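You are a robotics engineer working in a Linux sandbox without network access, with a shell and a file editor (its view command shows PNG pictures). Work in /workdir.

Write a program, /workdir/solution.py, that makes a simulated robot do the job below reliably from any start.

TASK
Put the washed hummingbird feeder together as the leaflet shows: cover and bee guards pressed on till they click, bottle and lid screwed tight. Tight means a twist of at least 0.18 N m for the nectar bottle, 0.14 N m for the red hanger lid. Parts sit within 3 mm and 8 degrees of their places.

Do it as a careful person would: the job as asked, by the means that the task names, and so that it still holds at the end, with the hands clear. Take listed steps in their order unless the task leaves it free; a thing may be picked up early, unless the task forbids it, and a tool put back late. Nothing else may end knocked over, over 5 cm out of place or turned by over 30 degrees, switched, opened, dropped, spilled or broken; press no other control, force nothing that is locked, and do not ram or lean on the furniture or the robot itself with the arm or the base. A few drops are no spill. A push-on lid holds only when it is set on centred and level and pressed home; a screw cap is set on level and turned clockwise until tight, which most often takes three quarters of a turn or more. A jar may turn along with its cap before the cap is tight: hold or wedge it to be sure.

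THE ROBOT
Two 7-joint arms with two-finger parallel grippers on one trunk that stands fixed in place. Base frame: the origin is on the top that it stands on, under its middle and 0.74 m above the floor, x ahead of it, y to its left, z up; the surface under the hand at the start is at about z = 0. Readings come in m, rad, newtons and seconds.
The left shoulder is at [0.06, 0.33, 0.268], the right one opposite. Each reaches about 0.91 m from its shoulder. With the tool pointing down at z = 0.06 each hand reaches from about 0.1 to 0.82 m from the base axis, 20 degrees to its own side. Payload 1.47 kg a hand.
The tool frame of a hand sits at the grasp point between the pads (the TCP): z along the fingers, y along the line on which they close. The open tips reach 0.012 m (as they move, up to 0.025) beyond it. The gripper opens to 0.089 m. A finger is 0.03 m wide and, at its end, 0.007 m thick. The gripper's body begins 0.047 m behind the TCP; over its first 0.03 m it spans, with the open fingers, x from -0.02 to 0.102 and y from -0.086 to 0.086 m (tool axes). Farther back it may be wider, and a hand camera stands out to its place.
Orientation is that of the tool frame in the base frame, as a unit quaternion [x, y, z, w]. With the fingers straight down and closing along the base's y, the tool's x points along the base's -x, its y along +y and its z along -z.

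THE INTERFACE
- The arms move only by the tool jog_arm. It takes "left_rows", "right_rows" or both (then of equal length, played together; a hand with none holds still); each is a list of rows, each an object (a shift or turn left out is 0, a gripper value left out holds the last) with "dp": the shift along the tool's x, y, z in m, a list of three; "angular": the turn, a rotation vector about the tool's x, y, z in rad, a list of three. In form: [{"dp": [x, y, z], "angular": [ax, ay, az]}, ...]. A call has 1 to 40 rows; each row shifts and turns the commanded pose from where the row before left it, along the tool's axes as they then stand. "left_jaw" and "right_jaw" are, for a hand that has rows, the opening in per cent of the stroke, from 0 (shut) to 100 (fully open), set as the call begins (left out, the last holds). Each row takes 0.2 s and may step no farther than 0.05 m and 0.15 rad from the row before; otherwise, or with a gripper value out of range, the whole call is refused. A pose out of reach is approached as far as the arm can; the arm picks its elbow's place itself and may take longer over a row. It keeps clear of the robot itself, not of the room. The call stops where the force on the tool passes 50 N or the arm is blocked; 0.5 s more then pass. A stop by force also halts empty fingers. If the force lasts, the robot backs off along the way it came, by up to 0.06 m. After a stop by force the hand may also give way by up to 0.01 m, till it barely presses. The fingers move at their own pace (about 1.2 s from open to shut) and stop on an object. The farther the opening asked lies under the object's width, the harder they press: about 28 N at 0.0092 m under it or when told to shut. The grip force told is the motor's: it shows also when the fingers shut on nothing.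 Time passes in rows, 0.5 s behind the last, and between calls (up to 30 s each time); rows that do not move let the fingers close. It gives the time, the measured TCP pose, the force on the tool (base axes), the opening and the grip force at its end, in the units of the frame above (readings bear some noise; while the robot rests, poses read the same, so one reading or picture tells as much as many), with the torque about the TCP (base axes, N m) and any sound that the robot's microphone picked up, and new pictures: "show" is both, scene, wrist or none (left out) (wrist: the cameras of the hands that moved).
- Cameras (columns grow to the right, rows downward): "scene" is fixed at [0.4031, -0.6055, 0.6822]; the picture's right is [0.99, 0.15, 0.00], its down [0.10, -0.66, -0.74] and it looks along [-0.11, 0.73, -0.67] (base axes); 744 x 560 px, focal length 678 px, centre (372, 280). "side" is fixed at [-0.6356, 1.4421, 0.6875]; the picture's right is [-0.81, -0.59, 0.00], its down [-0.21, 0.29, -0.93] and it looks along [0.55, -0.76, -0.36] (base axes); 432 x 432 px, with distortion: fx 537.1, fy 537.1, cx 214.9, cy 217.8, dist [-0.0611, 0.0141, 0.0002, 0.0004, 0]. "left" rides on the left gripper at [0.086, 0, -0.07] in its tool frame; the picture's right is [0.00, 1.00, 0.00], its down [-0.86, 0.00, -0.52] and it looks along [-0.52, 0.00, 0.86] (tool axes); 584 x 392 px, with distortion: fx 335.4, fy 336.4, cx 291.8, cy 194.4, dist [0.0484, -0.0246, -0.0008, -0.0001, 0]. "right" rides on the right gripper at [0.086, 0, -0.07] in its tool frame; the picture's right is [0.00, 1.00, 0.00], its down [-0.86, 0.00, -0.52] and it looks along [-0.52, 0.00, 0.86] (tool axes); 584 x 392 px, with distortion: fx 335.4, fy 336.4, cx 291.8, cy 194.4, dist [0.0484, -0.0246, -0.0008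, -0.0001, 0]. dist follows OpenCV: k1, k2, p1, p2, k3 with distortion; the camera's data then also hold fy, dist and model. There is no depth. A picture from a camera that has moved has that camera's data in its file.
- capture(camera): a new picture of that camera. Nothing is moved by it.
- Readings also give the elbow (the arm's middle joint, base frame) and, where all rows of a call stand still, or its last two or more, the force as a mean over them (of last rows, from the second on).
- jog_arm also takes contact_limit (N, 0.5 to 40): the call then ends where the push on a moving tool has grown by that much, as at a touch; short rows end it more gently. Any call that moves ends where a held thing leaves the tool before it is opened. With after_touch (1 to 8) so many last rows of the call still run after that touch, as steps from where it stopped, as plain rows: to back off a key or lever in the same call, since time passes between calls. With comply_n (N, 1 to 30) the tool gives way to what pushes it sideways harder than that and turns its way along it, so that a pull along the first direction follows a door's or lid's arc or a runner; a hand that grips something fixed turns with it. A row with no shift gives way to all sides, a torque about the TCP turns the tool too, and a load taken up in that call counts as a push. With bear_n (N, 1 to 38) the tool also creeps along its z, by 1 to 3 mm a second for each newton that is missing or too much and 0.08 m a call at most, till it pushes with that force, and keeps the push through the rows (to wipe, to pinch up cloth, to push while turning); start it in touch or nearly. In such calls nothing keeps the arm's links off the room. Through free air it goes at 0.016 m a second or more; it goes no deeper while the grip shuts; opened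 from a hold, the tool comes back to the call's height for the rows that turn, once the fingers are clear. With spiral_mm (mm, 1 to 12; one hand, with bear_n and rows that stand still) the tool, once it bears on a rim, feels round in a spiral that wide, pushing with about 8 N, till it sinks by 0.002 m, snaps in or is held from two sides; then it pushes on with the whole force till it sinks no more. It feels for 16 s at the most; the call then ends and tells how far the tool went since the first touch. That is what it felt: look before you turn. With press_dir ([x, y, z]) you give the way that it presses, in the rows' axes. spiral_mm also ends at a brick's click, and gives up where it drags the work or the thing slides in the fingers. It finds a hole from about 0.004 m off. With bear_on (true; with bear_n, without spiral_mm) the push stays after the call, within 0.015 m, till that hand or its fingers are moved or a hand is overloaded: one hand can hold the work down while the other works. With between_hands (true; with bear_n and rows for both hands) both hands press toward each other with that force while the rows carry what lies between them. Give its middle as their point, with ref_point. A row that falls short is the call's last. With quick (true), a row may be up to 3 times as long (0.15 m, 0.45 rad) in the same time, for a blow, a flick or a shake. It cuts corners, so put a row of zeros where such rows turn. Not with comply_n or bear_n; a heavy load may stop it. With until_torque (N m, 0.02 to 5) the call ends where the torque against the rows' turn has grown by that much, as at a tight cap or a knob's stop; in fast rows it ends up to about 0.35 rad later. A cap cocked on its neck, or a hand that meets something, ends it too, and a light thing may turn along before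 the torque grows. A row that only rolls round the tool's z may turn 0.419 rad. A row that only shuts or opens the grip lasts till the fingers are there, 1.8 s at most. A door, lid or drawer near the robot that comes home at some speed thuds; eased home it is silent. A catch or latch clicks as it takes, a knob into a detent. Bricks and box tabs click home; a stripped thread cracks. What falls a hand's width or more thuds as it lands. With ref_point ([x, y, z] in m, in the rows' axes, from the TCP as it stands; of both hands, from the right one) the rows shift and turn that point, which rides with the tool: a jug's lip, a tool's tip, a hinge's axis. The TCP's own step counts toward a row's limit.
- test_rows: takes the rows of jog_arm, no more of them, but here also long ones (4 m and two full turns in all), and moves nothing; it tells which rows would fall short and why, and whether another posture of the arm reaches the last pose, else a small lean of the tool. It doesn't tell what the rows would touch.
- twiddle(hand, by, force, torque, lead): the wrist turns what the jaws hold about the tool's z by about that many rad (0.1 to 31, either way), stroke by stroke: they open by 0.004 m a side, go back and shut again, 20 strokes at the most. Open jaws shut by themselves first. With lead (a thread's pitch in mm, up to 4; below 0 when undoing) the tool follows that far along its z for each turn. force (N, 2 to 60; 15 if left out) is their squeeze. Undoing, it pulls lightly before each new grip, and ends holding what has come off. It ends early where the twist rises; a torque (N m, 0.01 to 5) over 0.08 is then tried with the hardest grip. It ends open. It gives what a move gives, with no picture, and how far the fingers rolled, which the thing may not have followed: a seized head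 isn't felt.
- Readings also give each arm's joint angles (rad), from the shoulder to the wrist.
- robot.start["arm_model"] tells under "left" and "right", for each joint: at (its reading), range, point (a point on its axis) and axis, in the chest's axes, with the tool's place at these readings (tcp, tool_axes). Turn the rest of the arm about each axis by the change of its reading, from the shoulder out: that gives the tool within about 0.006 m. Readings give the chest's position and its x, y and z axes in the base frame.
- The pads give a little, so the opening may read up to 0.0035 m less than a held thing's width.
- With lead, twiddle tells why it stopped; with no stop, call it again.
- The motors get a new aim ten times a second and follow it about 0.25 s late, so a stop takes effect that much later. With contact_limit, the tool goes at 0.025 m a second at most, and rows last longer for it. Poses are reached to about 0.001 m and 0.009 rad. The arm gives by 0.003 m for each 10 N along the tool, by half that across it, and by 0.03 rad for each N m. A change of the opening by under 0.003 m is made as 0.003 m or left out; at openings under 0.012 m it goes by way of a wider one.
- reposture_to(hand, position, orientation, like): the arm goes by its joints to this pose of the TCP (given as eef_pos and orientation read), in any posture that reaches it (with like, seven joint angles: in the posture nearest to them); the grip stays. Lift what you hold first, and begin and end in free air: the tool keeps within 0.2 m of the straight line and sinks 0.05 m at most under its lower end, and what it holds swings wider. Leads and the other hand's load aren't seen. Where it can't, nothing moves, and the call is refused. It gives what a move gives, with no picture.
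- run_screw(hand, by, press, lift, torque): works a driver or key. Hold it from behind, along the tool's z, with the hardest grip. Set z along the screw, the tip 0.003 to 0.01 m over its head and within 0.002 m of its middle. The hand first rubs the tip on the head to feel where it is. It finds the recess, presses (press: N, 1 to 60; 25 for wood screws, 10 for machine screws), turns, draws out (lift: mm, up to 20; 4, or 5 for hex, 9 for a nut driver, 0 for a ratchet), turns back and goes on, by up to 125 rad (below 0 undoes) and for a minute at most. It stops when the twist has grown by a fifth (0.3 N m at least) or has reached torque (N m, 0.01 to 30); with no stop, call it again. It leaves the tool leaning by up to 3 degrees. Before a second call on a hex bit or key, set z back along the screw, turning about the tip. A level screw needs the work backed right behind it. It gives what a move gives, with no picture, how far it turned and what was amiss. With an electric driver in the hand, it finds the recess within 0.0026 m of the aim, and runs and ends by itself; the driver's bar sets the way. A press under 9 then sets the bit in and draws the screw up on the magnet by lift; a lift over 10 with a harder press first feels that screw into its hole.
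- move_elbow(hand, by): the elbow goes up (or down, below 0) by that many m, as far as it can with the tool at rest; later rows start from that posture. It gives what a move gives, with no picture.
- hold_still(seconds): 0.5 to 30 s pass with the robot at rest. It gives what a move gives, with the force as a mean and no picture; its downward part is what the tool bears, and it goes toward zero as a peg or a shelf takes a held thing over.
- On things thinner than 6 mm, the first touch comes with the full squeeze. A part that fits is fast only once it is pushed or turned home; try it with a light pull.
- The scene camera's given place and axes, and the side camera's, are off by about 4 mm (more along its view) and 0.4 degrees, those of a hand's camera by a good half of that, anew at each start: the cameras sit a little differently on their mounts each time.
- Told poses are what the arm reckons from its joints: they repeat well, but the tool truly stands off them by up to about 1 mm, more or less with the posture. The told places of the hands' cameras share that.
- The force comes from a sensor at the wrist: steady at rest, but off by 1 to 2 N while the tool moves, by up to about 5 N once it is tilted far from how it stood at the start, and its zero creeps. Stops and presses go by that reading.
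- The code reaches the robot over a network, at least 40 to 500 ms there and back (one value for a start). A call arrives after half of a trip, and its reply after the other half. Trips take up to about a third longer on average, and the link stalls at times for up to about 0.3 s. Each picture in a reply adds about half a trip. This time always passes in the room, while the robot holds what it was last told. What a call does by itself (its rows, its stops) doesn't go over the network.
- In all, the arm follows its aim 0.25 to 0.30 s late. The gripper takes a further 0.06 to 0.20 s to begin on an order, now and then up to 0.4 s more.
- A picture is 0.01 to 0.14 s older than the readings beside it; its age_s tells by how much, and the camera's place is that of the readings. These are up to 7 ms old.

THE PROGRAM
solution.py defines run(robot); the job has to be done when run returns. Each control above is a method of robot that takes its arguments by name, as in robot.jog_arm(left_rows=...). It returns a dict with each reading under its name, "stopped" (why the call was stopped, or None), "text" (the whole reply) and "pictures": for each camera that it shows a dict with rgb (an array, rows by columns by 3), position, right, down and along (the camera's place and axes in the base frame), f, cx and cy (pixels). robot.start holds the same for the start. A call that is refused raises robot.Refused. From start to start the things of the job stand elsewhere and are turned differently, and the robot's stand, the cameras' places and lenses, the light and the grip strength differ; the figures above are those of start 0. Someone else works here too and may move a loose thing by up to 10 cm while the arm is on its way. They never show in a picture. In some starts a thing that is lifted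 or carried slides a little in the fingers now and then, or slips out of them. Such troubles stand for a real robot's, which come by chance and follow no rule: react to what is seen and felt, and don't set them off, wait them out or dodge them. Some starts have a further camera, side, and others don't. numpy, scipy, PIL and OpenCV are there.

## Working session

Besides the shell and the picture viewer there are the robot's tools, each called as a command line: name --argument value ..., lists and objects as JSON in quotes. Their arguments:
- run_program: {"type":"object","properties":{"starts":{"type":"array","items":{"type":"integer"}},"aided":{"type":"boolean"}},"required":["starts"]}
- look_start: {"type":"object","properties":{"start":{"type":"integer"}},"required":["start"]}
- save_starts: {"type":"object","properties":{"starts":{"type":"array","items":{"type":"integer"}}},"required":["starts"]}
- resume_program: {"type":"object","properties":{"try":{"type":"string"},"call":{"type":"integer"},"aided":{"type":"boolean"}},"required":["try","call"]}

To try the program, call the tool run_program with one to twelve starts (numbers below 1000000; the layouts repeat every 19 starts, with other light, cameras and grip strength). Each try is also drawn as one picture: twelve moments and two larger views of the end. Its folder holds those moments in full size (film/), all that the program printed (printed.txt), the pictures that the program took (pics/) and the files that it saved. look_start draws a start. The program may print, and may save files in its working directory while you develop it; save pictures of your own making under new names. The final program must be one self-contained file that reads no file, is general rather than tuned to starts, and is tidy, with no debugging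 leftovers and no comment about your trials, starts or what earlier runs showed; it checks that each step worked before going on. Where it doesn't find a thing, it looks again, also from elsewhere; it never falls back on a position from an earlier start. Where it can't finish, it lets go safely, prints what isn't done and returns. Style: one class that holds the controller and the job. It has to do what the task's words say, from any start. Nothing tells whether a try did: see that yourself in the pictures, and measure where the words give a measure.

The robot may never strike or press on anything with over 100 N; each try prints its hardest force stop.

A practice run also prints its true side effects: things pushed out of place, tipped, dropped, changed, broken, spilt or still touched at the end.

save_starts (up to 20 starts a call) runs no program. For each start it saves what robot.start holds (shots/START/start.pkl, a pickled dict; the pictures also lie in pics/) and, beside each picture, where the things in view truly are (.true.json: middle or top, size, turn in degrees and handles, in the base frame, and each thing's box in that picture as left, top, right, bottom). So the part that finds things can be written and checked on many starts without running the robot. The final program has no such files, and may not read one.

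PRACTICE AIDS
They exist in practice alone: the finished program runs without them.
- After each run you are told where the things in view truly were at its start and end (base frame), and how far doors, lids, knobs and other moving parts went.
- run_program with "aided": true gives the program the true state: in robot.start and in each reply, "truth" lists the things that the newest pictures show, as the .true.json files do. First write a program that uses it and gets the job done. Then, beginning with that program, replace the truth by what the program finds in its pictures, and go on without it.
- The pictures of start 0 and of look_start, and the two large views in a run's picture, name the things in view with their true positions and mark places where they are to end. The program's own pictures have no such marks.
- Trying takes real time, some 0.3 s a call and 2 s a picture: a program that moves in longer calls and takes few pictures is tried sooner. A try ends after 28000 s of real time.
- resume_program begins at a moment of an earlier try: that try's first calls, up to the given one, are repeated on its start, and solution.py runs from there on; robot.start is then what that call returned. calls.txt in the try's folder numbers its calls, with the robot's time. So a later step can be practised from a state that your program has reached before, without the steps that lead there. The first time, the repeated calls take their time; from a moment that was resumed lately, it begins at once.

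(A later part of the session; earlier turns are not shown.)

run_program --starts '[700,701,702,703,704,705,706,707,708,709,710,711]'

```text
start 700: the program ran to its end; ended at 894 s after 451 calls; force stops 0; side effects: none; picture: runs/053_start700/film.png
truly, at the start (base frame, m): nectar basin middle [0.293, 0.364, 0.015], turned -86.0 degrees; green perch ring middle [0.264, 0.573, 0.006], turned 173.0 degrees; white feeder flower middle [0.397, 0.512, 0.006], turned 171.0 degrees; white feeder flower middle [0.43, 0.456, 0.006], turned -96.0 degrees; white feeder flower middle [0.402, 0.213, 0.006], turned -16.0 degrees; white feeder flower middle [0.516, 0.251, 0.006], turned 70.0 degrees; black seal ring middle [0.151, 0.025, 0.003], turned -13.0 degrees; red basin cover middle [0.195, 0.151, 0.016], turned 49.0 degrees; yellow bee guard middle [0.471, 0.273, 0.007], turned -175.0 degrees; yellow bee guard middle [0.439, -0.009, 0.007], turned -179.0 degrees; yellow bee guard middle [0.415, 0.141, 0.007], turned 65.0 degrees; yellow bee guard middle [0.33, 0.041, 0.007], turned 158.0 degrees; nectar bottle middle [0.413, -0.09, 0.028], turned 18.0 degrees; red hanger lid middle [0.479, 0.103, 0.018], turned -110.0 degrees; leaflet middle [0.683, 0.305, 0.133], turned -90.0 degrees
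truly, at the end (base frame, m): nectar basin middle [0.422, 0.342, 0.015], turned -86.0 degrees; green perch ring middle [0.421, 0.341, 0.01], turned 169.0 degrees; white feeder flower middle [0.444, 0.307, 0.04], turned 87.0 degrees; white feeder flower middle [0.456, 0.364, 0.04], turned -110.0 degrees; white feeder flower middle [0.399, 0.376, 0.04], turned 52.0 degrees; white feeder flower middle [0.388, 0.319, 0.04], turned 142.0 degrees; black seal ring middle [0.421, 0.342, 0.037], turned -67.0 degrees; red basin cover middle [0.422, 0.342, 0.038], turned 79.0 degrees; yellow bee guard middle [0.456, 0.364, 0.053], turned -101.0 degrees; yellow bee guard middle [0.444, 0.308, 0.053], turned -97.0 degrees; yellow bee guard middle [0.399, 0.376, 0.053], turned 144.0 degrees; yellow bee guard middle [0.387, 0.319, 0.053], turned 69.0 degrees; nectar bottle middle [0.422, 0.342, 0.096], turned -10.0 degrees; red hanger lid middle [0.422, 0.342, 0.16], turned -113.0 degrees
Setback in placing flower 2 of 4: the flower has slid in the fingers
The feeder is put together.

start 701: the program ran to its end; ended at 847 s after 406 calls; force stops 0; side effects: none; picture: runs/053_start701/film.png
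truly, at the start (base frame, m): nectar basin middle [0.227, 0.031, 0.015], turned -168.0 degrees; green perch ring middle [0.262, 0.259, 0.006], turned -6.0 degrees; white feeder flower middle [0.548, 0.277, 0.006], turned 155.0 degrees; white feeder flower middle [0.393, 0.343, 0.006], turned -56.0 degrees; white feeder flower middle [0.455, 0.249, 0.006], turned 97.0 degrees; white feeder flower middle [0.364, 0.129, 0.006], turned 0.0 degrees; black seal ring middle [0.393, -0.397, 0.003], turned -85.0 degrees; red basin cover middle [0.194, -0.176, 0.016], turned -110.0 degrees; yellow bee guard middle [0.441, 0.062, 0.007], turned -115.0 degrees; yellow bee guard middle [0.342, 0.008, 0.007], turned -111.0 degrees; yellow bee guard middle [0.544, 0.179, 0.007], turned 90.0 degrees; yellow bee guard middle [0.562, -0.112, 0.007], turned 149.0 degrees; nectar bottle middle [0.493, -0.26, 0.028], turned -29.0 degrees; red hanger lid middle [0.278, -0.336, 0.018], turned -21.0 degrees; leaflet middle [0.709, 0.094, 0.133], turned -85.0 degrees
truly, at the end (base frame, m): nectar basin middle [0.246, 0.024, 0.015], turned -168.0 degrees; green perch ring middle [0.246, 0.025, 0.01], turned -6.0 degrees; white feeder flower middle [0.271, -0.008, 0.04], turned 93.0 degrees; white feeder flower middle [0.214, -0.001, 0.04], turned 3.0 degrees; white feeder flower middle [0.22, 0.057, 0.04], turned 164.0 degrees; white feeder flower middle [0.278, 0.05, 0.04], turned 39.0 degrees; black seal ring middle [0.246, 0.024, 0.037], turned -112.0 degrees; red basin cover middle [0.246, 0.024, 0.038], turned -96.0 degrees; yellow bee guard middle [0.22, 0.056, 0.053], turned -31.0 degrees; yellow bee guard middle [0.278, 0.05, 0.053], turned -58.0 degrees; yellow bee guard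 middle [0.214, -0.001, 0.053], turned 174.0 degrees; yellow bee guard middle [0.272, -0.008, 0.053], turned -127.0 degrees; nectar bottle middle [0.246, 0.024, 0.096], turned -34.0 degrees; red hanger lid middle [0.246, 0.024, 0.16], turned -26.0 degrees
Setback in placing flower 3 of 4: the flower has moved
Setback in placing flower 3 of 4: the flower is no longer where it was
The feeder is put together.

start 702: the program ran to its end; ended at 1047 s after 477 calls; force stops 0; side effects: none; picture: runs/053_start702/film.png
truly, at the start (base frame, m): nectar basin middle [0.287, 0.285, 0.015], turned -115.0 degrees; green perch ring middle [0.509, 0.361, 0.006], turned -124.0 degrees; white feeder flower middle [0.337, -0.013, 0.006], turned 19.0 degrees; white feeder flower middle [0.252, 0.042, 0.006], turned 19.0 degrees; white feeder flower middle [0.541, 0.088, 0.006], turned 141.0 degrees; white feeder flower middle [0.512, -0.073, 0.006], turned -86.0 degrees; black seal ring middle [0.336, -0.137, 0.003], turned 178.0 degrees; red basin cover middle [0.235, -0.162, 0.016], turned -1.0 degrees; yellow bee guard middle [0.455, 0.206, 0.007], turned 49.0 degrees; yellow bee guard middle [0.367, -0.322, 0.007], turned -80.0 degrees; yellow bee guard middle [0.465, -0.082, 0.007], turned 9.0 degrees; yellow bee guard middle [0.084, -0.245, 0.007], turned -125.0 degrees; nectar bottle middle [0.45, -0.206, 0.028], turned 10.0 degrees; red hanger lid middle [0.468, -0.346, 0.018], turned -109.0 degrees
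truly, at the end (base frame, m): nectar basin middle [0.349, 0.203, 0.015], turned -124.0 degrees; green perch ring middle [0.349, 0.203, 0.01], turned -130.0 degrees; white feeder flower middle [0.346, 0.244, 0.04], turned -86.0 degrees; white feeder flower middle [0.39, 0.206, 0.04], turned -32.0 degrees; white feeder flower middle [0.308, 0.2, 0.04], turned 41.0 degrees; white feeder flower middle [0.352, 0.162, 0.04], turned -14.0 degrees; black seal ring middle [0.35, 0.204, 0.037], turned 124.0 degrees; red basin cover middle [0.349, 0.203, 0.038], turned -41.0 degrees; yellow bee guard middle [0.39, 0.206, 0.053], turned 114.0 degrees; yellow bee guard middle [0.353, 0.162, 0.053], turned -46.0 degrees; yellow bee guard middle [0.346, 0.244, 0.053], turned -91.0 degrees; yellow bee guard middle [0.309, 0.2, 0.053], turned 177.0 degrees; nectar bottle middle [0.349, 0.203, 0.096], turned -13.0 degrees; red hanger lid middle [0.349, 0.203, 0.16], turned -115.0 degrees
Setback in placing guard 3 of 4: the guard has slid in the fingers
The feeder is put together.

start 703: the program ran to its end; ended at 847 s after 400 calls; force stops 0; side effects: none; picture: runs/053_start703/film.png
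truly, at the start (base frame, m): nectar basin middle [0.337, 0.223, 0.015], turned -180.0 degrees; green perch ring middle [0.306, 0.481, 0.006], turned 153.0 degrees; white feeder flower middle [0.612, 0.37, 0.006], turned -92.0 degrees; white feeder flower middle [0.546, 0.143, 0.006], turned 68.0 degrees; white feeder flower middle [0.411, 0.095, 0.006], turned -109.0 degrees; white feeder flower middle [0.485, 0.15, 0.006], turned -168.0 degrees; black seal ring middle [0.291, -0.121, 0.003], turned -90.0 degrees; red basin cover middle [0.173, -0.177, 0.016], turned 18.0 degrees; yellow bee guard middle [0.571, -0.024, 0.007], turned 49.0 degrees; yellow bee guard middle [0.476, 0.076, 0.007], turned 107.0 degrees; yellow bee guard middle [0.168, 0.212, 0.007], turned 10.0 degrees; yellow bee guard middle [0.286, 0.093, 0.007], turned -125.0 degrees; nectar bottle middle [0.358, 0.013, 0.028], turned 18.0 degrees; red hanger lid middle [0.498, 0.009, 0.018], turned -105.0 degrees; leaflet middle [0.712, 0.107, 0.133], turned -86.0 degrees
truly, at the end (base frame, m): nectar basin middle [0.36, 0.255, 0.015], turned 171.0 degrees; green perch ring middle [0.36, 0.256, 0.01], turned 142.0 degrees; white feeder flower middle [0.319, 0.251, 0.04], turned -173.0 degrees; white feeder flower middle [0.355, 0.296, 0.04], turned 97.0 degrees; white feeder flower middle [0.365, 0.215, 0.04], turned -83.0 degrees; white feeder flower middle [0.401, 0.261, 0.04], turned -101.0 degrees; black seal ring middle [0.36, 0.255, 0.037], turned -69.0 degrees; red basin cover middle [0.36, 0.255, 0.038], turned -38.0 degrees; yellow bee guard middle [0.319, 0.25, 0.053], turned 116.0 degrees; yellow bee guard middle [0.355, 0.296, 0.053], turned 173.0 degrees; yellow bee guard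 middle [0.401, 0.26, 0.053], turned 38.0 degrees; yellow bee guard middle [0.365, 0.215, 0.053], turned 167.0 degrees; nectar bottle middle [0.36, 0.255, 0.096], turned -59.0 degrees; red hanger lid middle [0.36, 0.255, 0.16], turned -113.0 degrees
The feeder is put together.

start 704: the program ran to its end; ended at 975 s after 450 calls; force stops 0; side effects: none; picture: runs/053_start704/film.png
truly, at the start (base frame, m): nectar basin middle [0.381, 0.204, 0.015], turned 1.0 degrees; green perch ring middle [0.282, 0.503, 0.006], turned 170.0 degrees; white feeder flower middle [0.428, 0.444, 0.006], turned 82.0 degrees; white feeder flower middle [0.475, 0.329, 0.006], turned 101.0 degrees; white feeder flower middle [0.414, 0.046, 0.006], turned 71.0 degrees; white feeder flower middle [0.531, 0.203, 0.006], turned 155.0 degrees; black seal ring middle [0.231, -0.106, 0.003], turned -75.0 degrees; red basin cover middle [0.204, 0.094, 0.016], turned 56.0 degrees; yellow bee guard middle [0.538, 0.366, 0.007], turned 64.0 degrees; yellow bee guard middle [0.472, 0.283, 0.007], turned 166.0 degrees; yellow bee guard middle [0.528, 0.01, 0.007], turned 20.0 degrees; yellow bee guard middle [0.291, 0.245, 0.007], turned -169.0 degrees; nectar bottle middle [0.415, -0.181, 0.028], turned -68.0 degrees; red hanger lid middle [0.257, -0.219, 0.018], turned -115.0 degrees; leaflet middle [0.693, 0.252, 0.133], turned -95.0 degrees
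truly, at the end (base frame, m): nectar basin middle [0.426, 0.188, 0.015], turned -5.0 degrees; green perch ring middle [0.426, 0.188, 0.01], turned 165.0 degrees; white feeder flower middle [0.447, 0.153, 0.04], turned 156.0 degrees; white feeder flower middle [0.391, 0.167, 0.04], turned 30.0 degrees; white feeder flower middle [0.406, 0.223, 0.04], turned -25.0 degrees; white feeder flower middle [0.461, 0.208, 0.04], turned 138.0 degrees; black seal ring middle [0.426, 0.188, 0.037], turned -107.0 degrees; red basin cover middle [0.426, 0.188, 0.038], turned 75.0 degrees; yellow bee guard middle [0.447, 0.152, 0.053], turned 140.0 degrees; yellow bee guard middle [0.462, 0.209, 0.053], turned -116.0 degrees; yellow bee guard middle [0.391, 0.167, 0.053], turned 99.0 degrees; yellow bee guard middle [0.405, 0.223, 0.053], turned -95.0 degrees; nectar bottle middle [0.426, 0.188, 0.096], turned -99.0 degrees; red hanger lid middle [0.426, 0.188, 0.16], turned -122.0 degrees
Setback in placing basin 1 of 1: the basin slipped out of the left hand
Setback in placing flower 2 of 4: the flower has slid in the fingers
Setback in placing seal 1 of 1: the seal has moved
Setback in placing seal 1 of 1: the seal is no longer where it was
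The feeder is put together.

start 705: the program ran to its end; ended at 7593 s after 3995 calls; force stops 0; side effects: none; picture: runs/053_start705/film.png
truly, at the start (base frame, m): nectar basin middle [0.421, 0.306, 0.015], turned -14.0 degrees; green perch ring middle [0.195, 0.51, 0.006], turned 58.0 degrees; white feeder flower middle [0.371, 0.546, 0.006], turned 93.0 degrees; white feeder flower middle [0.426, 0.499, 0.006], turned 132.0 degrees; white feeder flower middle [0.449, 0.437, 0.006], turned -66.0 degrees; white feeder flower middle [0.209, 0.126, 0.006], turned -45.0 degrees; black seal ring middle [0.278, 0.026, 0.003], turned 8.0 degrees; red basin cover middle [0.394, 0.009, 0.016], turned 88.0 degrees; yellow bee guard middle [0.242, 0.204, 0.007], turned -93.0 degrees; yellow bee guard middle [0.422, 0.183, 0.007], turned -85.0 degrees; yellow bee guard middle [0.286, 0.151, 0.007], turned 90.0 degrees; yellow bee guard middle [0.506, 0.158, 0.007], turned -10.0 degrees; nectar bottle middle [0.294, -0.184, 0.028], turned 101.0 degrees; red hanger lid middle [0.184, -0.131, 0.018], turned -136.0 degrees; leaflet middle [0.698, 0.3, 0.133], turned -90.0 degrees
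truly, at the end (base frame, m): nectar basin middle [0.4, -0.04, 0.015], turned -22.0 degrees; green perch ring middle [0.4, -0.04, 0.01], turned 50.0 degrees; white feeder flower middle [0.359, -0.04, 0.04], turned 0.0 degrees; white feeder flower middle [0.4, 0.001, 0.04], turned -162.0 degrees; white feeder flower middle [0.442, -0.04, 0.04], turned -36.0 degrees; white feeder flower middle [0.4, -0.081, 0.04], turned 17.0 degrees; black seal ring middle [0.4, -0.04, 0.037], turned -60.0 degrees; red basin cover middle [0.4, -0.04, 0.038], turned 45.0 degrees; yellow bee guard middle [0.359, -0.04, 0.053], turned -49.0 degrees; yellow bee guard middle [0.441, -0.04, 0.053], turned 173.0 degrees; yellow bee guard middle [0.401, 0.001, 0.053], turned -14.0 degrees; yellow bee guard middle [0.4, -0.081, 0.053], turned -57.0 degrees; nectar bottle middle [0.4, -0.04, 0.096], turned -137.0 degrees; red hanger lid middle [0.855, -0.027, 0.001], turned 93.0 degrees; leaflet middle [0.698, 0.3, 0.133], turned -90.0 degrees; red cartridge middle [0.45, -0.925, 0.032], turned -90.0 degrees
Setback in placing guard 2 of 4: the guard has moved
Setback in placing guard 2 of 4: the guard is no longer where it was
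Setback in placing bottle 1 of 1: the bottle slipped out of the left hand
Setback in placing lid 1 of 1: the lid slipped out of the left hand
Setback in placing lid 1 of 1: no lid is to be seen
Setback in placing lid 1 of 1: no lid is to be seen
Setback in placing lid 1 of 1: no lid is to be seen
Setback in placing lid 1 of 1: no lid is to be seen
Setback in placing lid 1 of 1: no lid is to be seen
Setback in placing lid 1 of 1: no lid is to be seen
Setback in placing lid 1 of 1: no lid is to be seen
Setback in placing lid 1 of 1: no lid is to be seen
Setback in placing lid 1 of 1: no lid is to be seen
Setback in placing lid 1 of 1: no lid is to be seen
Setback in placing lid 1 of 1: no lid is to be seen
Not done: placing lid 1 of 1, screwing the lid tight

start 706: the program ran to its end; ended at 913 s after 399 calls; force stops 0; side effects: none; picture: runs/053_start706/film.png
truly, at the start (base frame, m): nectar basin middle [0.431, 0.287, 0.015], turned 86.0 degrees; green perch ring middle [0.27, 0.513, 0.006], turned 36.0 degrees; white feeder flower middle [0.519, 0.517, 0.006], turned 127.0 degrees; white feeder flower middle [0.48, 0.172, 0.006], turned -147.0 degrees; white feeder flower middle [0.451, 0.582, 0.006], turned -87.0 degrees; white feeder flower middle [0.319, 0.258, 0.006], turned 36.0 degrees; black seal ring middle [0.181, -0.021, 0.003], turned 117.0 degrees; red basin cover middle [0.34, 0.058, 0.016], turned -169.0 degrees; yellow bee guard middle [0.573, 0.359, 0.007], turned -121.0 degrees; yellow bee guard middle [0.418, 0.428, 0.007], turned 22.0 degrees; yellow bee guard middle [0.229, 0.174, 0.007], turned 148.0 degrees; yellow bee guard middle [0.187, -0.165, 0.007], turned -117.0 degrees; nectar bottle middle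 [0.522, 0.018, 0.028], turned -108.0 degrees; red hanger lid middle [0.358, -0.137, 0.018], turned -118.0 degrees; leaflet middle [0.723, 0.318, 0.133], turned -88.0 degrees
truly, at the end (base frame, m): nectar basin middle [0.476, 0.286, 0.015], turned 86.0 degrees; green perch ring middle [0.475, 0.286, 0.01], turned 35.0 degrees; white feeder flower middle [0.436, 0.293, 0.04], turned -153.0 degrees; white feeder flower middle [0.483, 0.326, 0.04], turned -172.0 degrees; white feeder flower middle [0.469, 0.246, 0.04], turned -171.0 degrees; white feeder flower middle [0.516, 0.279, 0.04], turned 26.0 degrees; black seal ring middle [0.476, 0.287, 0.037], turned 58.0 degrees; red basin cover middle [0.476, 0.286, 0.038], turned -145.0 degrees; yellow bee guard middle [0.483, 0.326, 0.053], turned -169.0 degrees; yellow bee guard middle [0.516, 0.279, 0.053], turned 105.0 degrees; yellow bee guard middle [0.436, 0.293, 0.053], turned -131.0 degrees; yellow bee guard middle [0.469, 0.246, 0.053], turned -38.0 degrees; nectar bottle middle [0.476, 0.286, 0.096], turned -144.0 degrees; red hanger lid middle [0.476, 0.286, 0.16], turned -122.0 degrees
The feeder is put together.

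start 707: the program ran to its end; ended at 1259 s after 663 calls; force stops 0; side effects: none; picture: runs/053_start707/film.png
truly, at the start (base frame, m): nectar basin middle [0.596, -0.001, 0.015], turned 108.0 degrees; green perch ring middle [0.314, -0.174, 0.006], turned -141.0 degrees; white feeder flower middle [0.545, 0.134, 0.006], turned 114.0 degrees; white feeder flower middle [0.405, 0.099, 0.006], turned 175.0 degrees; white feeder flower middle [0.161, 0.039, 0.006], turned -53.0 degrees; white feeder flower middle [0.45, 0.016, 0.006], turned -84.0 degrees; black seal ring middle [0.691, 0.12, 0.003], turned 23.0 degrees; red basin cover middle [0.82, -0.113, 0.016], turned 114.0 degrees; yellow bee guard middle [0.72, 0.061, 0.007], turned 23.0 degrees; yellow bee guard middle [0.701, 0.196, 0.007], turned 1.0 degrees; yellow bee guard middle [0.507, 0.229, 0.007], turned 10.0 degrees; yellow bee guard middle [0.488, 0.188, 0.007], turned 65.0 degrees; nectar bottle middle [0.787, -0.275, 0.028], turned 31.0 degrees; red hanger lid middle [0.861, 0.08, 0.018], turned -97.0 degrees; leaflet middle [0.508, 0.378, 0.133], turned -2.0 degrees
truly, at the end (base frame, m): nectar basin middle [0.623, -0.018, 0.015], turned 87.0 degrees; green perch ring middle [0.624, -0.017, 0.01], turned -164.0 degrees; white feeder flower middle [0.645, 0.017, 0.04], turned 166.0 degrees; white feeder flower middle [0.588, 0.004, 0.04], turned -140.0 degrees; white feeder flower middle [0.601, -0.053, 0.04], turned -122.0 degrees; white feeder flower middle [0.658, -0.04, 0.04], turned -32.0 degrees; black seal ring middle [0.624, -0.017, 0.037], turned 32.0 degrees; red basin cover middle [0.623, -0.018, 0.038], turned 103.0 degrees; yellow bee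 guard middle [0.658, -0.039, 0.053], turned 108.0 degrees; yellow bee guard middle [0.601, -0.052, 0.053], turned 6.0 degrees; yellow bee guard middle [0.588, 0.004, 0.053], turned -5.0 degrees; yellow bee guard middle [0.645, 0.017, 0.053], turned -26.0 degrees; nectar bottle middle [0.623, -0.018, 0.096], turned 77.0 degrees; red hanger lid middle [0.623, -0.018, 0.16], turned -104.0 degrees; leaflet middle [0.508, 0.378, 0.133], turned -2.0 degrees
Setback in placing flower 1 of 4: the fingers did not get hold of the flower
Setback in placing flower 2 of 4: the flower has slid in the fingers
Setback in placing flower 3 of 4: the flower has slid in the fingers
Setback in placing guard 1 of 4: the guard slipped out of the left hand
Setback in placing guard 3 of 4: the guard slipped out of the left hand
The feeder is put together.

start 708: the program ran to its end; ended at 945 s after 423 calls; force stops 0; side effects: none; picture: runs/053_start708/film.png
truly, at the start (base frame, m): nectar basin middle [0.344, 0.062, 0.015], turned 15.0 degrees; green perch ring middle [0.291, 0.26, 0.006], turned -78.0 degrees; white feeder flower middle [0.435, 0.485, 0.006], turned 21.0 degrees; white feeder flower middle [0.476, -0.05, 0.006], turned 33.0 degrees; white feeder flower middle [0.565, 0.154, 0.006], turned 150.0 degrees; white feeder flower middle [0.562, -0.125, 0.006], turned 32.0 degrees; black seal ring middle [0.235, -0.192, 0.003], turned 6.0 degrees; red basin cover middle [0.376, -0.101, 0.016], turned -89.0 degrees; yellow bee guard middle [0.377, -0.235, 0.007], turned -51.0 degrees; yellow bee guard middle [0.492, 0.207, 0.007], turned 87.0 degrees; yellow bee guard middle [0.273, -0.332, 0.007], turned -17.0 degrees; yellow bee guard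 middle [0.465, -0.001, 0.007], turned -160.0 degrees; nectar bottle middle [0.064, -0.145, 0.028], turned 75.0 degrees; red hanger lid middle [0.443, -0.229, 0.018], turned -32.0 degrees; leaflet middle [0.712, 0.108, 0.133], turned -92.0 degrees
truly, at the end (base frame, m): nectar basin middle [0.374, 0.04, 0.015], turned 14.0 degrees; green perch ring middle [0.374, 0.041, 0.01], turned -81.0 degrees; white feeder flower middle [0.35, 0.007, 0.04], turned 90.0 degrees; white feeder flower middle [0.407, 0.016, 0.04], turned 72.0 degrees; white feeder flower middle [0.397, 0.073, 0.04], turned 90.0 degrees; white feeder flower middle [0.34, 0.064, 0.04], turned 108.0 degrees; black seal ring middle [0.374, 0.039, 0.037], turned 52.0 degrees; red basin cover middle [0.374, 0.04, 0.038], turned -81.0 degrees; yellow bee guard middle [0.34, 0.064, 0.053], turned -114.0 degrees; yellow bee guard middle [0.398, 0.073, 0.053], turned -9.0 degrees; yellow bee guard middle [0.35, 0.007, 0.053], turned 20.0 degrees; yellow bee guard middle [0.407, 0.016, 0.053], turned 105.0 degrees; nectar bottle middle [0.374, 0.04, 0.096], turned -88.0 degrees; red hanger lid middle [0.374, 0.04, 0.16], turned -44.0 degrees
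The feeder is put together.

start 709: the program ran to its end; ended at 898 s after 457 calls; force stops 0; side effects: none; picture: runs/053_start709/film.png
truly, at the start (base frame, m): nectar basin middle [0.451, -0.034, 0.015], turned -156.0 degrees; green perch ring middle [0.187, -0.122, 0.006], turned -85.0 degrees; white feeder flower middle [0.207, 0.168, 0.006], turned 86.0 degrees; white feeder flower middle [0.321, 0.092, 0.006], turned 152.0 degrees; white feeder flower middle [0.231, 0.04, 0.006], turned -23.0 degrees; white feeder flower middle [0.434, 0.22, 0.006], turned -106.0 degrees; black seal ring middle [0.812, -0.108, 0.003], turned -50.0 degrees; red basin cover middle [0.705, 0.154, 0.016], turned 125.0 degrees; yellow bee guard middle [0.486, 0.161, 0.007], turned -124.0 degrees; yellow bee guard middle [0.436, 0.123, 0.007], turned 158.0 degrees; yellow bee guard middle [0.862, -0.001, 0.007], turned 171.0 degrees; yellow bee guard middle [0.732, 0.026, 0.007], turned 129.0 degrees; nectar bottle middle [0.621, -0.066, 0.028], turned -10.0 degrees; red hanger lid middle [0.611, -0.245, 0.018], turned 167.0 degrees; leaflet middle [0.505, 0.374, 0.133], turned 0.0 degrees
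truly, at the end (base frame, m): nectar basin middle [0.478, -0.03, 0.015], turned -160.0 degrees; green perch ring middle [0.479, -0.03, 0.01], turned -88.0 degrees; white feeder flower middle [0.451, -0.061, 0.04], turned 120.0 degrees; white feeder flower middle [0.509, -0.058, 0.04], turned 174.0 degrees; white feeder flower middle [0.505, 0.0, 0.04], turned 49.0 degrees; white feeder flower middle [0.448, -0.004, 0.04], turned 174.0 degrees; black seal ring middle [0.479, -0.03, 0.037], turned -41.0 degrees; red basin cover middle [0.478, -0.03, 0.038], turned 93.0 degrees; yellow bee guard middle [0.505, 0.0, 0.053], turned -45.0 degrees; yellow bee guard middle [0.509, -0.058, 0.053], turned 116.0 degrees; yellow bee guard middle [0.451, -0.061, 0.053], turned -127.0 degrees; yellow bee guard middle [0.447, -0.003, 0.053], turned 72.0 degrees; nectar bottle middle [0.478, -0.03, 0.096], turned -35.0 degrees; red hanger lid middle [0.478, -0.03, 0.16], turned 168.0 degrees; leaflet middle [0.505, 0.374, 0.133], turned 0.0 degrees
The feeder is put together.

start 710: the program ran to its end; ended at 816 s after 409 calls; force stops 0; side effects: none; picture: runs/053_start710/film.png
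truly, at the start (base frame, m): nectar basin middle [0.295, -0.093, 0.015], turned 129.0 degrees; green perch ring middle [0.22, 0.143, 0.006], turned -158.0 degrees; white feeder flower middle [0.509, 0.096, 0.006], turned -161.0 degrees; white feeder flower middle [0.434, 0.15, 0.006], turned 137.0 degrees; white feeder flower middle [0.55, -0.008, 0.006], turned -43.0 degrees; white feeder flower middle [0.225, -0.221, 0.006], turned 93.0 degrees; black seal ring middle [0.325, -0.543, 0.003], turned 83.0 degrees; red basin cover middle [0.469, -0.253, 0.016], turned -81.0 degrees; yellow bee guard middle [0.543, -0.359, 0.007], turned 38.0 degrees; yellow bee guard middle [0.316, -0.214, 0.007], turned -11.0 degrees; yellow bee guard middle [0.57, -0.133, 0.007], turned -172.0 degrees; yellow bee guard middle [0.495, -0.506, 0.007], turned 161.0 degrees; nectar bottle middle [0.444, -0.043, 0.028], turned -78.0 degrees; red hanger lid middle [0.314, -0.4, 0.018], turned 116.0 degrees; leaflet middle [0.721, -0.12, 0.133], turned -86.0 degrees
truly, at the end (base frame, m): nectar basin middle [0.323, -0.076, 0.015], turned 126.0 degrees; green perch ring middle [0.322, -0.076, 0.01], turned -163.0 degrees; white feeder flower middle [0.303, -0.111, 0.04], turned -82.0 degrees; white feeder flower middle [0.286, -0.056, 0.04], turned 44.0 degrees; white feeder flower middle [0.342, -0.039, 0.04], turned -118.0 degrees; white feeder flower middle [0.359, -0.095, 0.04], turned 8.0 degrees; black seal ring middle [0.322, -0.076, 0.037], turned 120.0 degrees; red basin cover middle [0.323, -0.076, 0.038], turned -73.0 degrees; yellow bee guard middle [0.286, -0.056, 0.053], turned -34.0 degrees; yellow bee guard middle [0.359, -0.095, 0.053], turned 65.0 degrees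; yellow bee guard middle [0.342, -0.039, 0.053], turned 116.0 degrees; yellow bee guard middle [0.303, -0.112, 0.053], turned -122.0 degrees; nectar bottle middle [0.323, -0.076, 0.096], turned -97.0 degrees; red hanger lid middle [0.323, -0.076, 0.16], turned 114.0 degrees
The feeder is put together.

start 711: the program ran to its end; ended at 1259 s after 534 calls; force stops 0; side effects: none; picture: runs/053_start711/film.png
truly, at the start (base frame, m): nectar basin middle [0.36, 0.25, 0.015], turned -90.0 degrees; green perch ring middle [0.2, 0.485, 0.006], turned -100.0 degrees; white feeder flower middle [0.416, 0.361, 0.006], turned 168.0 degrees; white feeder flower middle [0.449, 0.552, 0.006], turned 27.0 degrees; white feeder flower middle [0.252, 0.289, 0.006], turned -174.0 degrees; white feeder flower middle [0.402, 0.473, 0.006], turned -70.0 degrees; black seal ring middle [0.297, -0.094, 0.003], turned 36.0 degrees; red basin cover middle [0.316, 0.09, 0.016], turned -119.0 degrees; yellow bee guard middle [0.473, 0.302, 0.007], turned -84.0 degrees; yellow bee guard middle [0.522, 0.034, 0.007], turned 37.0 degrees; yellow bee guard middle [0.131, 0.091, 0.007], turned 93.0 degrees; yellow bee guard middle [0.496, 0.249, 0.007], turned 145.0 degrees; nectar bottle middle [0.404, -0.112, 0.028], turned 168.0 degrees; red hanger lid middle [0.144, -0.022, 0.018], turned -30.0 degrees; leaflet middle [0.692, 0.203, 0.133], turned -92.0 degrees
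truly, at the end (base frame, m): nectar basin middle [0.414, 0.237, 0.015], turned -101.0 degrees; green perch ring middle [0.414, 0.237, 0.01], turned -109.0 degrees; white feeder flower middle [0.45, 0.258, 0.04], turned 139.0 degrees; white feeder flower middle [0.435, 0.202, 0.04], turned -60.0 degrees; white feeder flower middle [0.394, 0.272, 0.04], turned 85.0 degrees; white feeder flower middle [0.379, 0.217, 0.04], turned -6.0 degrees; black seal ring middle [0.415, 0.237, 0.037], turned -30.0 degrees; red basin cover middle [0.414, 0.237, 0.038], turned -104.0 degrees; yellow bee guard middle [0.45, 0.258, 0.053], turned -74.0 degrees; yellow bee guard middle [0.379, 0.216, 0.053], turned -155.0 degrees; yellow bee guard middle [0.435, 0.202, 0.053], turned 129.0 degrees; yellow bee guard middle [0.394, 0.273, 0.053], turned 71.0 degrees; nectar bottle middle [0.414, 0.237, 0.096], turned 25.0 degrees; red hanger lid middle [0.414, 0.237, 0.16], turned 71.0 degrees
Setback in placing guard 3 of 4: the guard slipped out of the left hand
Setback in placing lid 1 of 1: the lid slipped out of the left hand
The feeder is put together.
```

View /workdir/runs/053_start705/film.png

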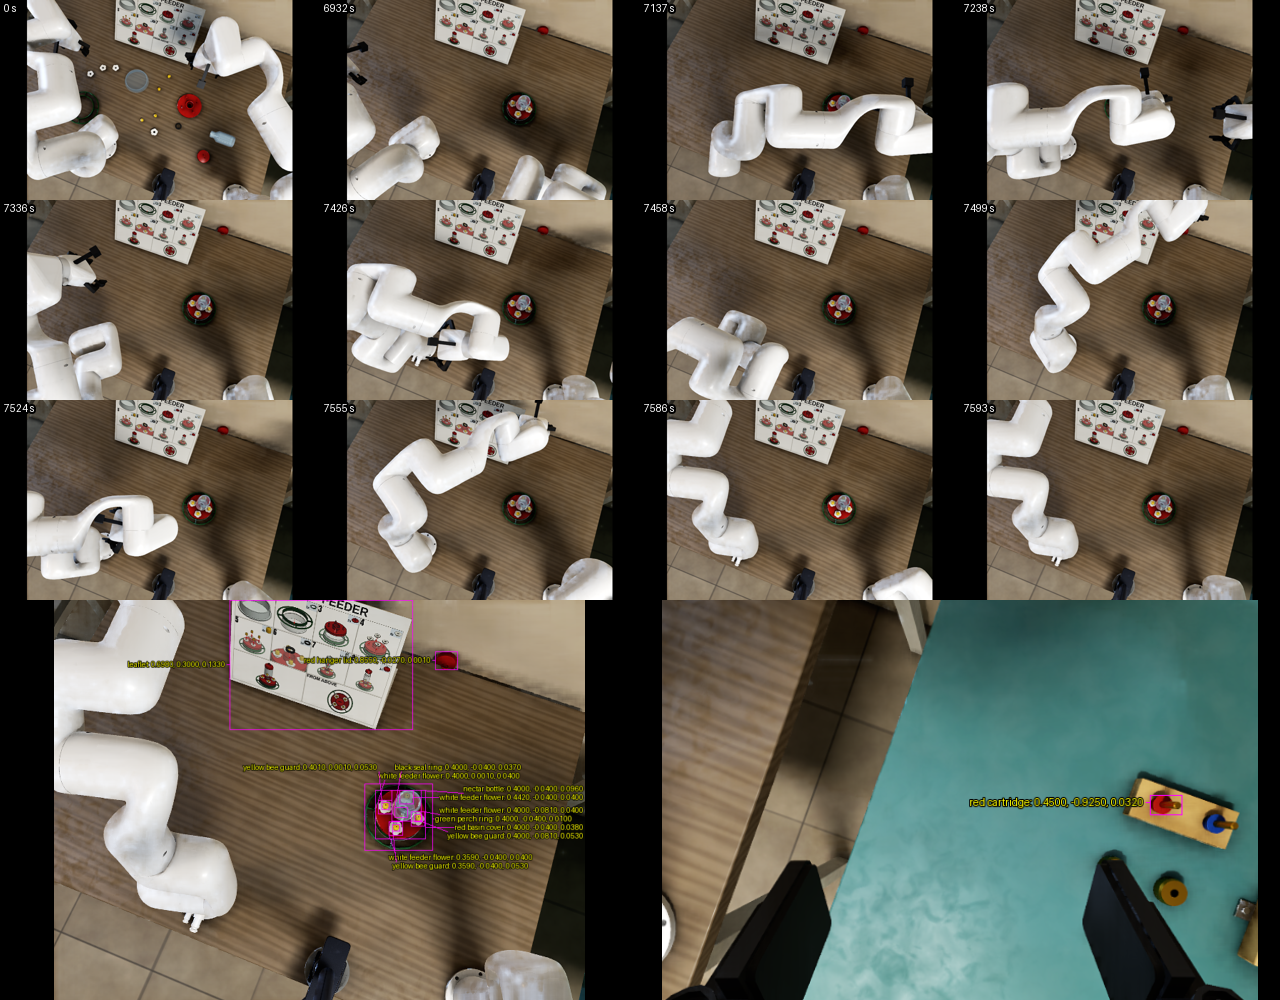

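```bash
cd /workdir; ls runs/053_start705 | head; ls runs/053_start705/pics | wc -l; grep -n "left the tool" runs/053_start705/calls.txt | cut -c1-300; sed -n 1,5p runs/053_start705/calls.txt | cut -c1-300
```

```text
calls.txt
film
film.png
pics
printed.txt
solution.py
3664
1 3.9 s capture
2 8.2 s reposture_to
3 10.6 s reposture_to
4 12.0 s jog_arm
5 14.2 s capture
```

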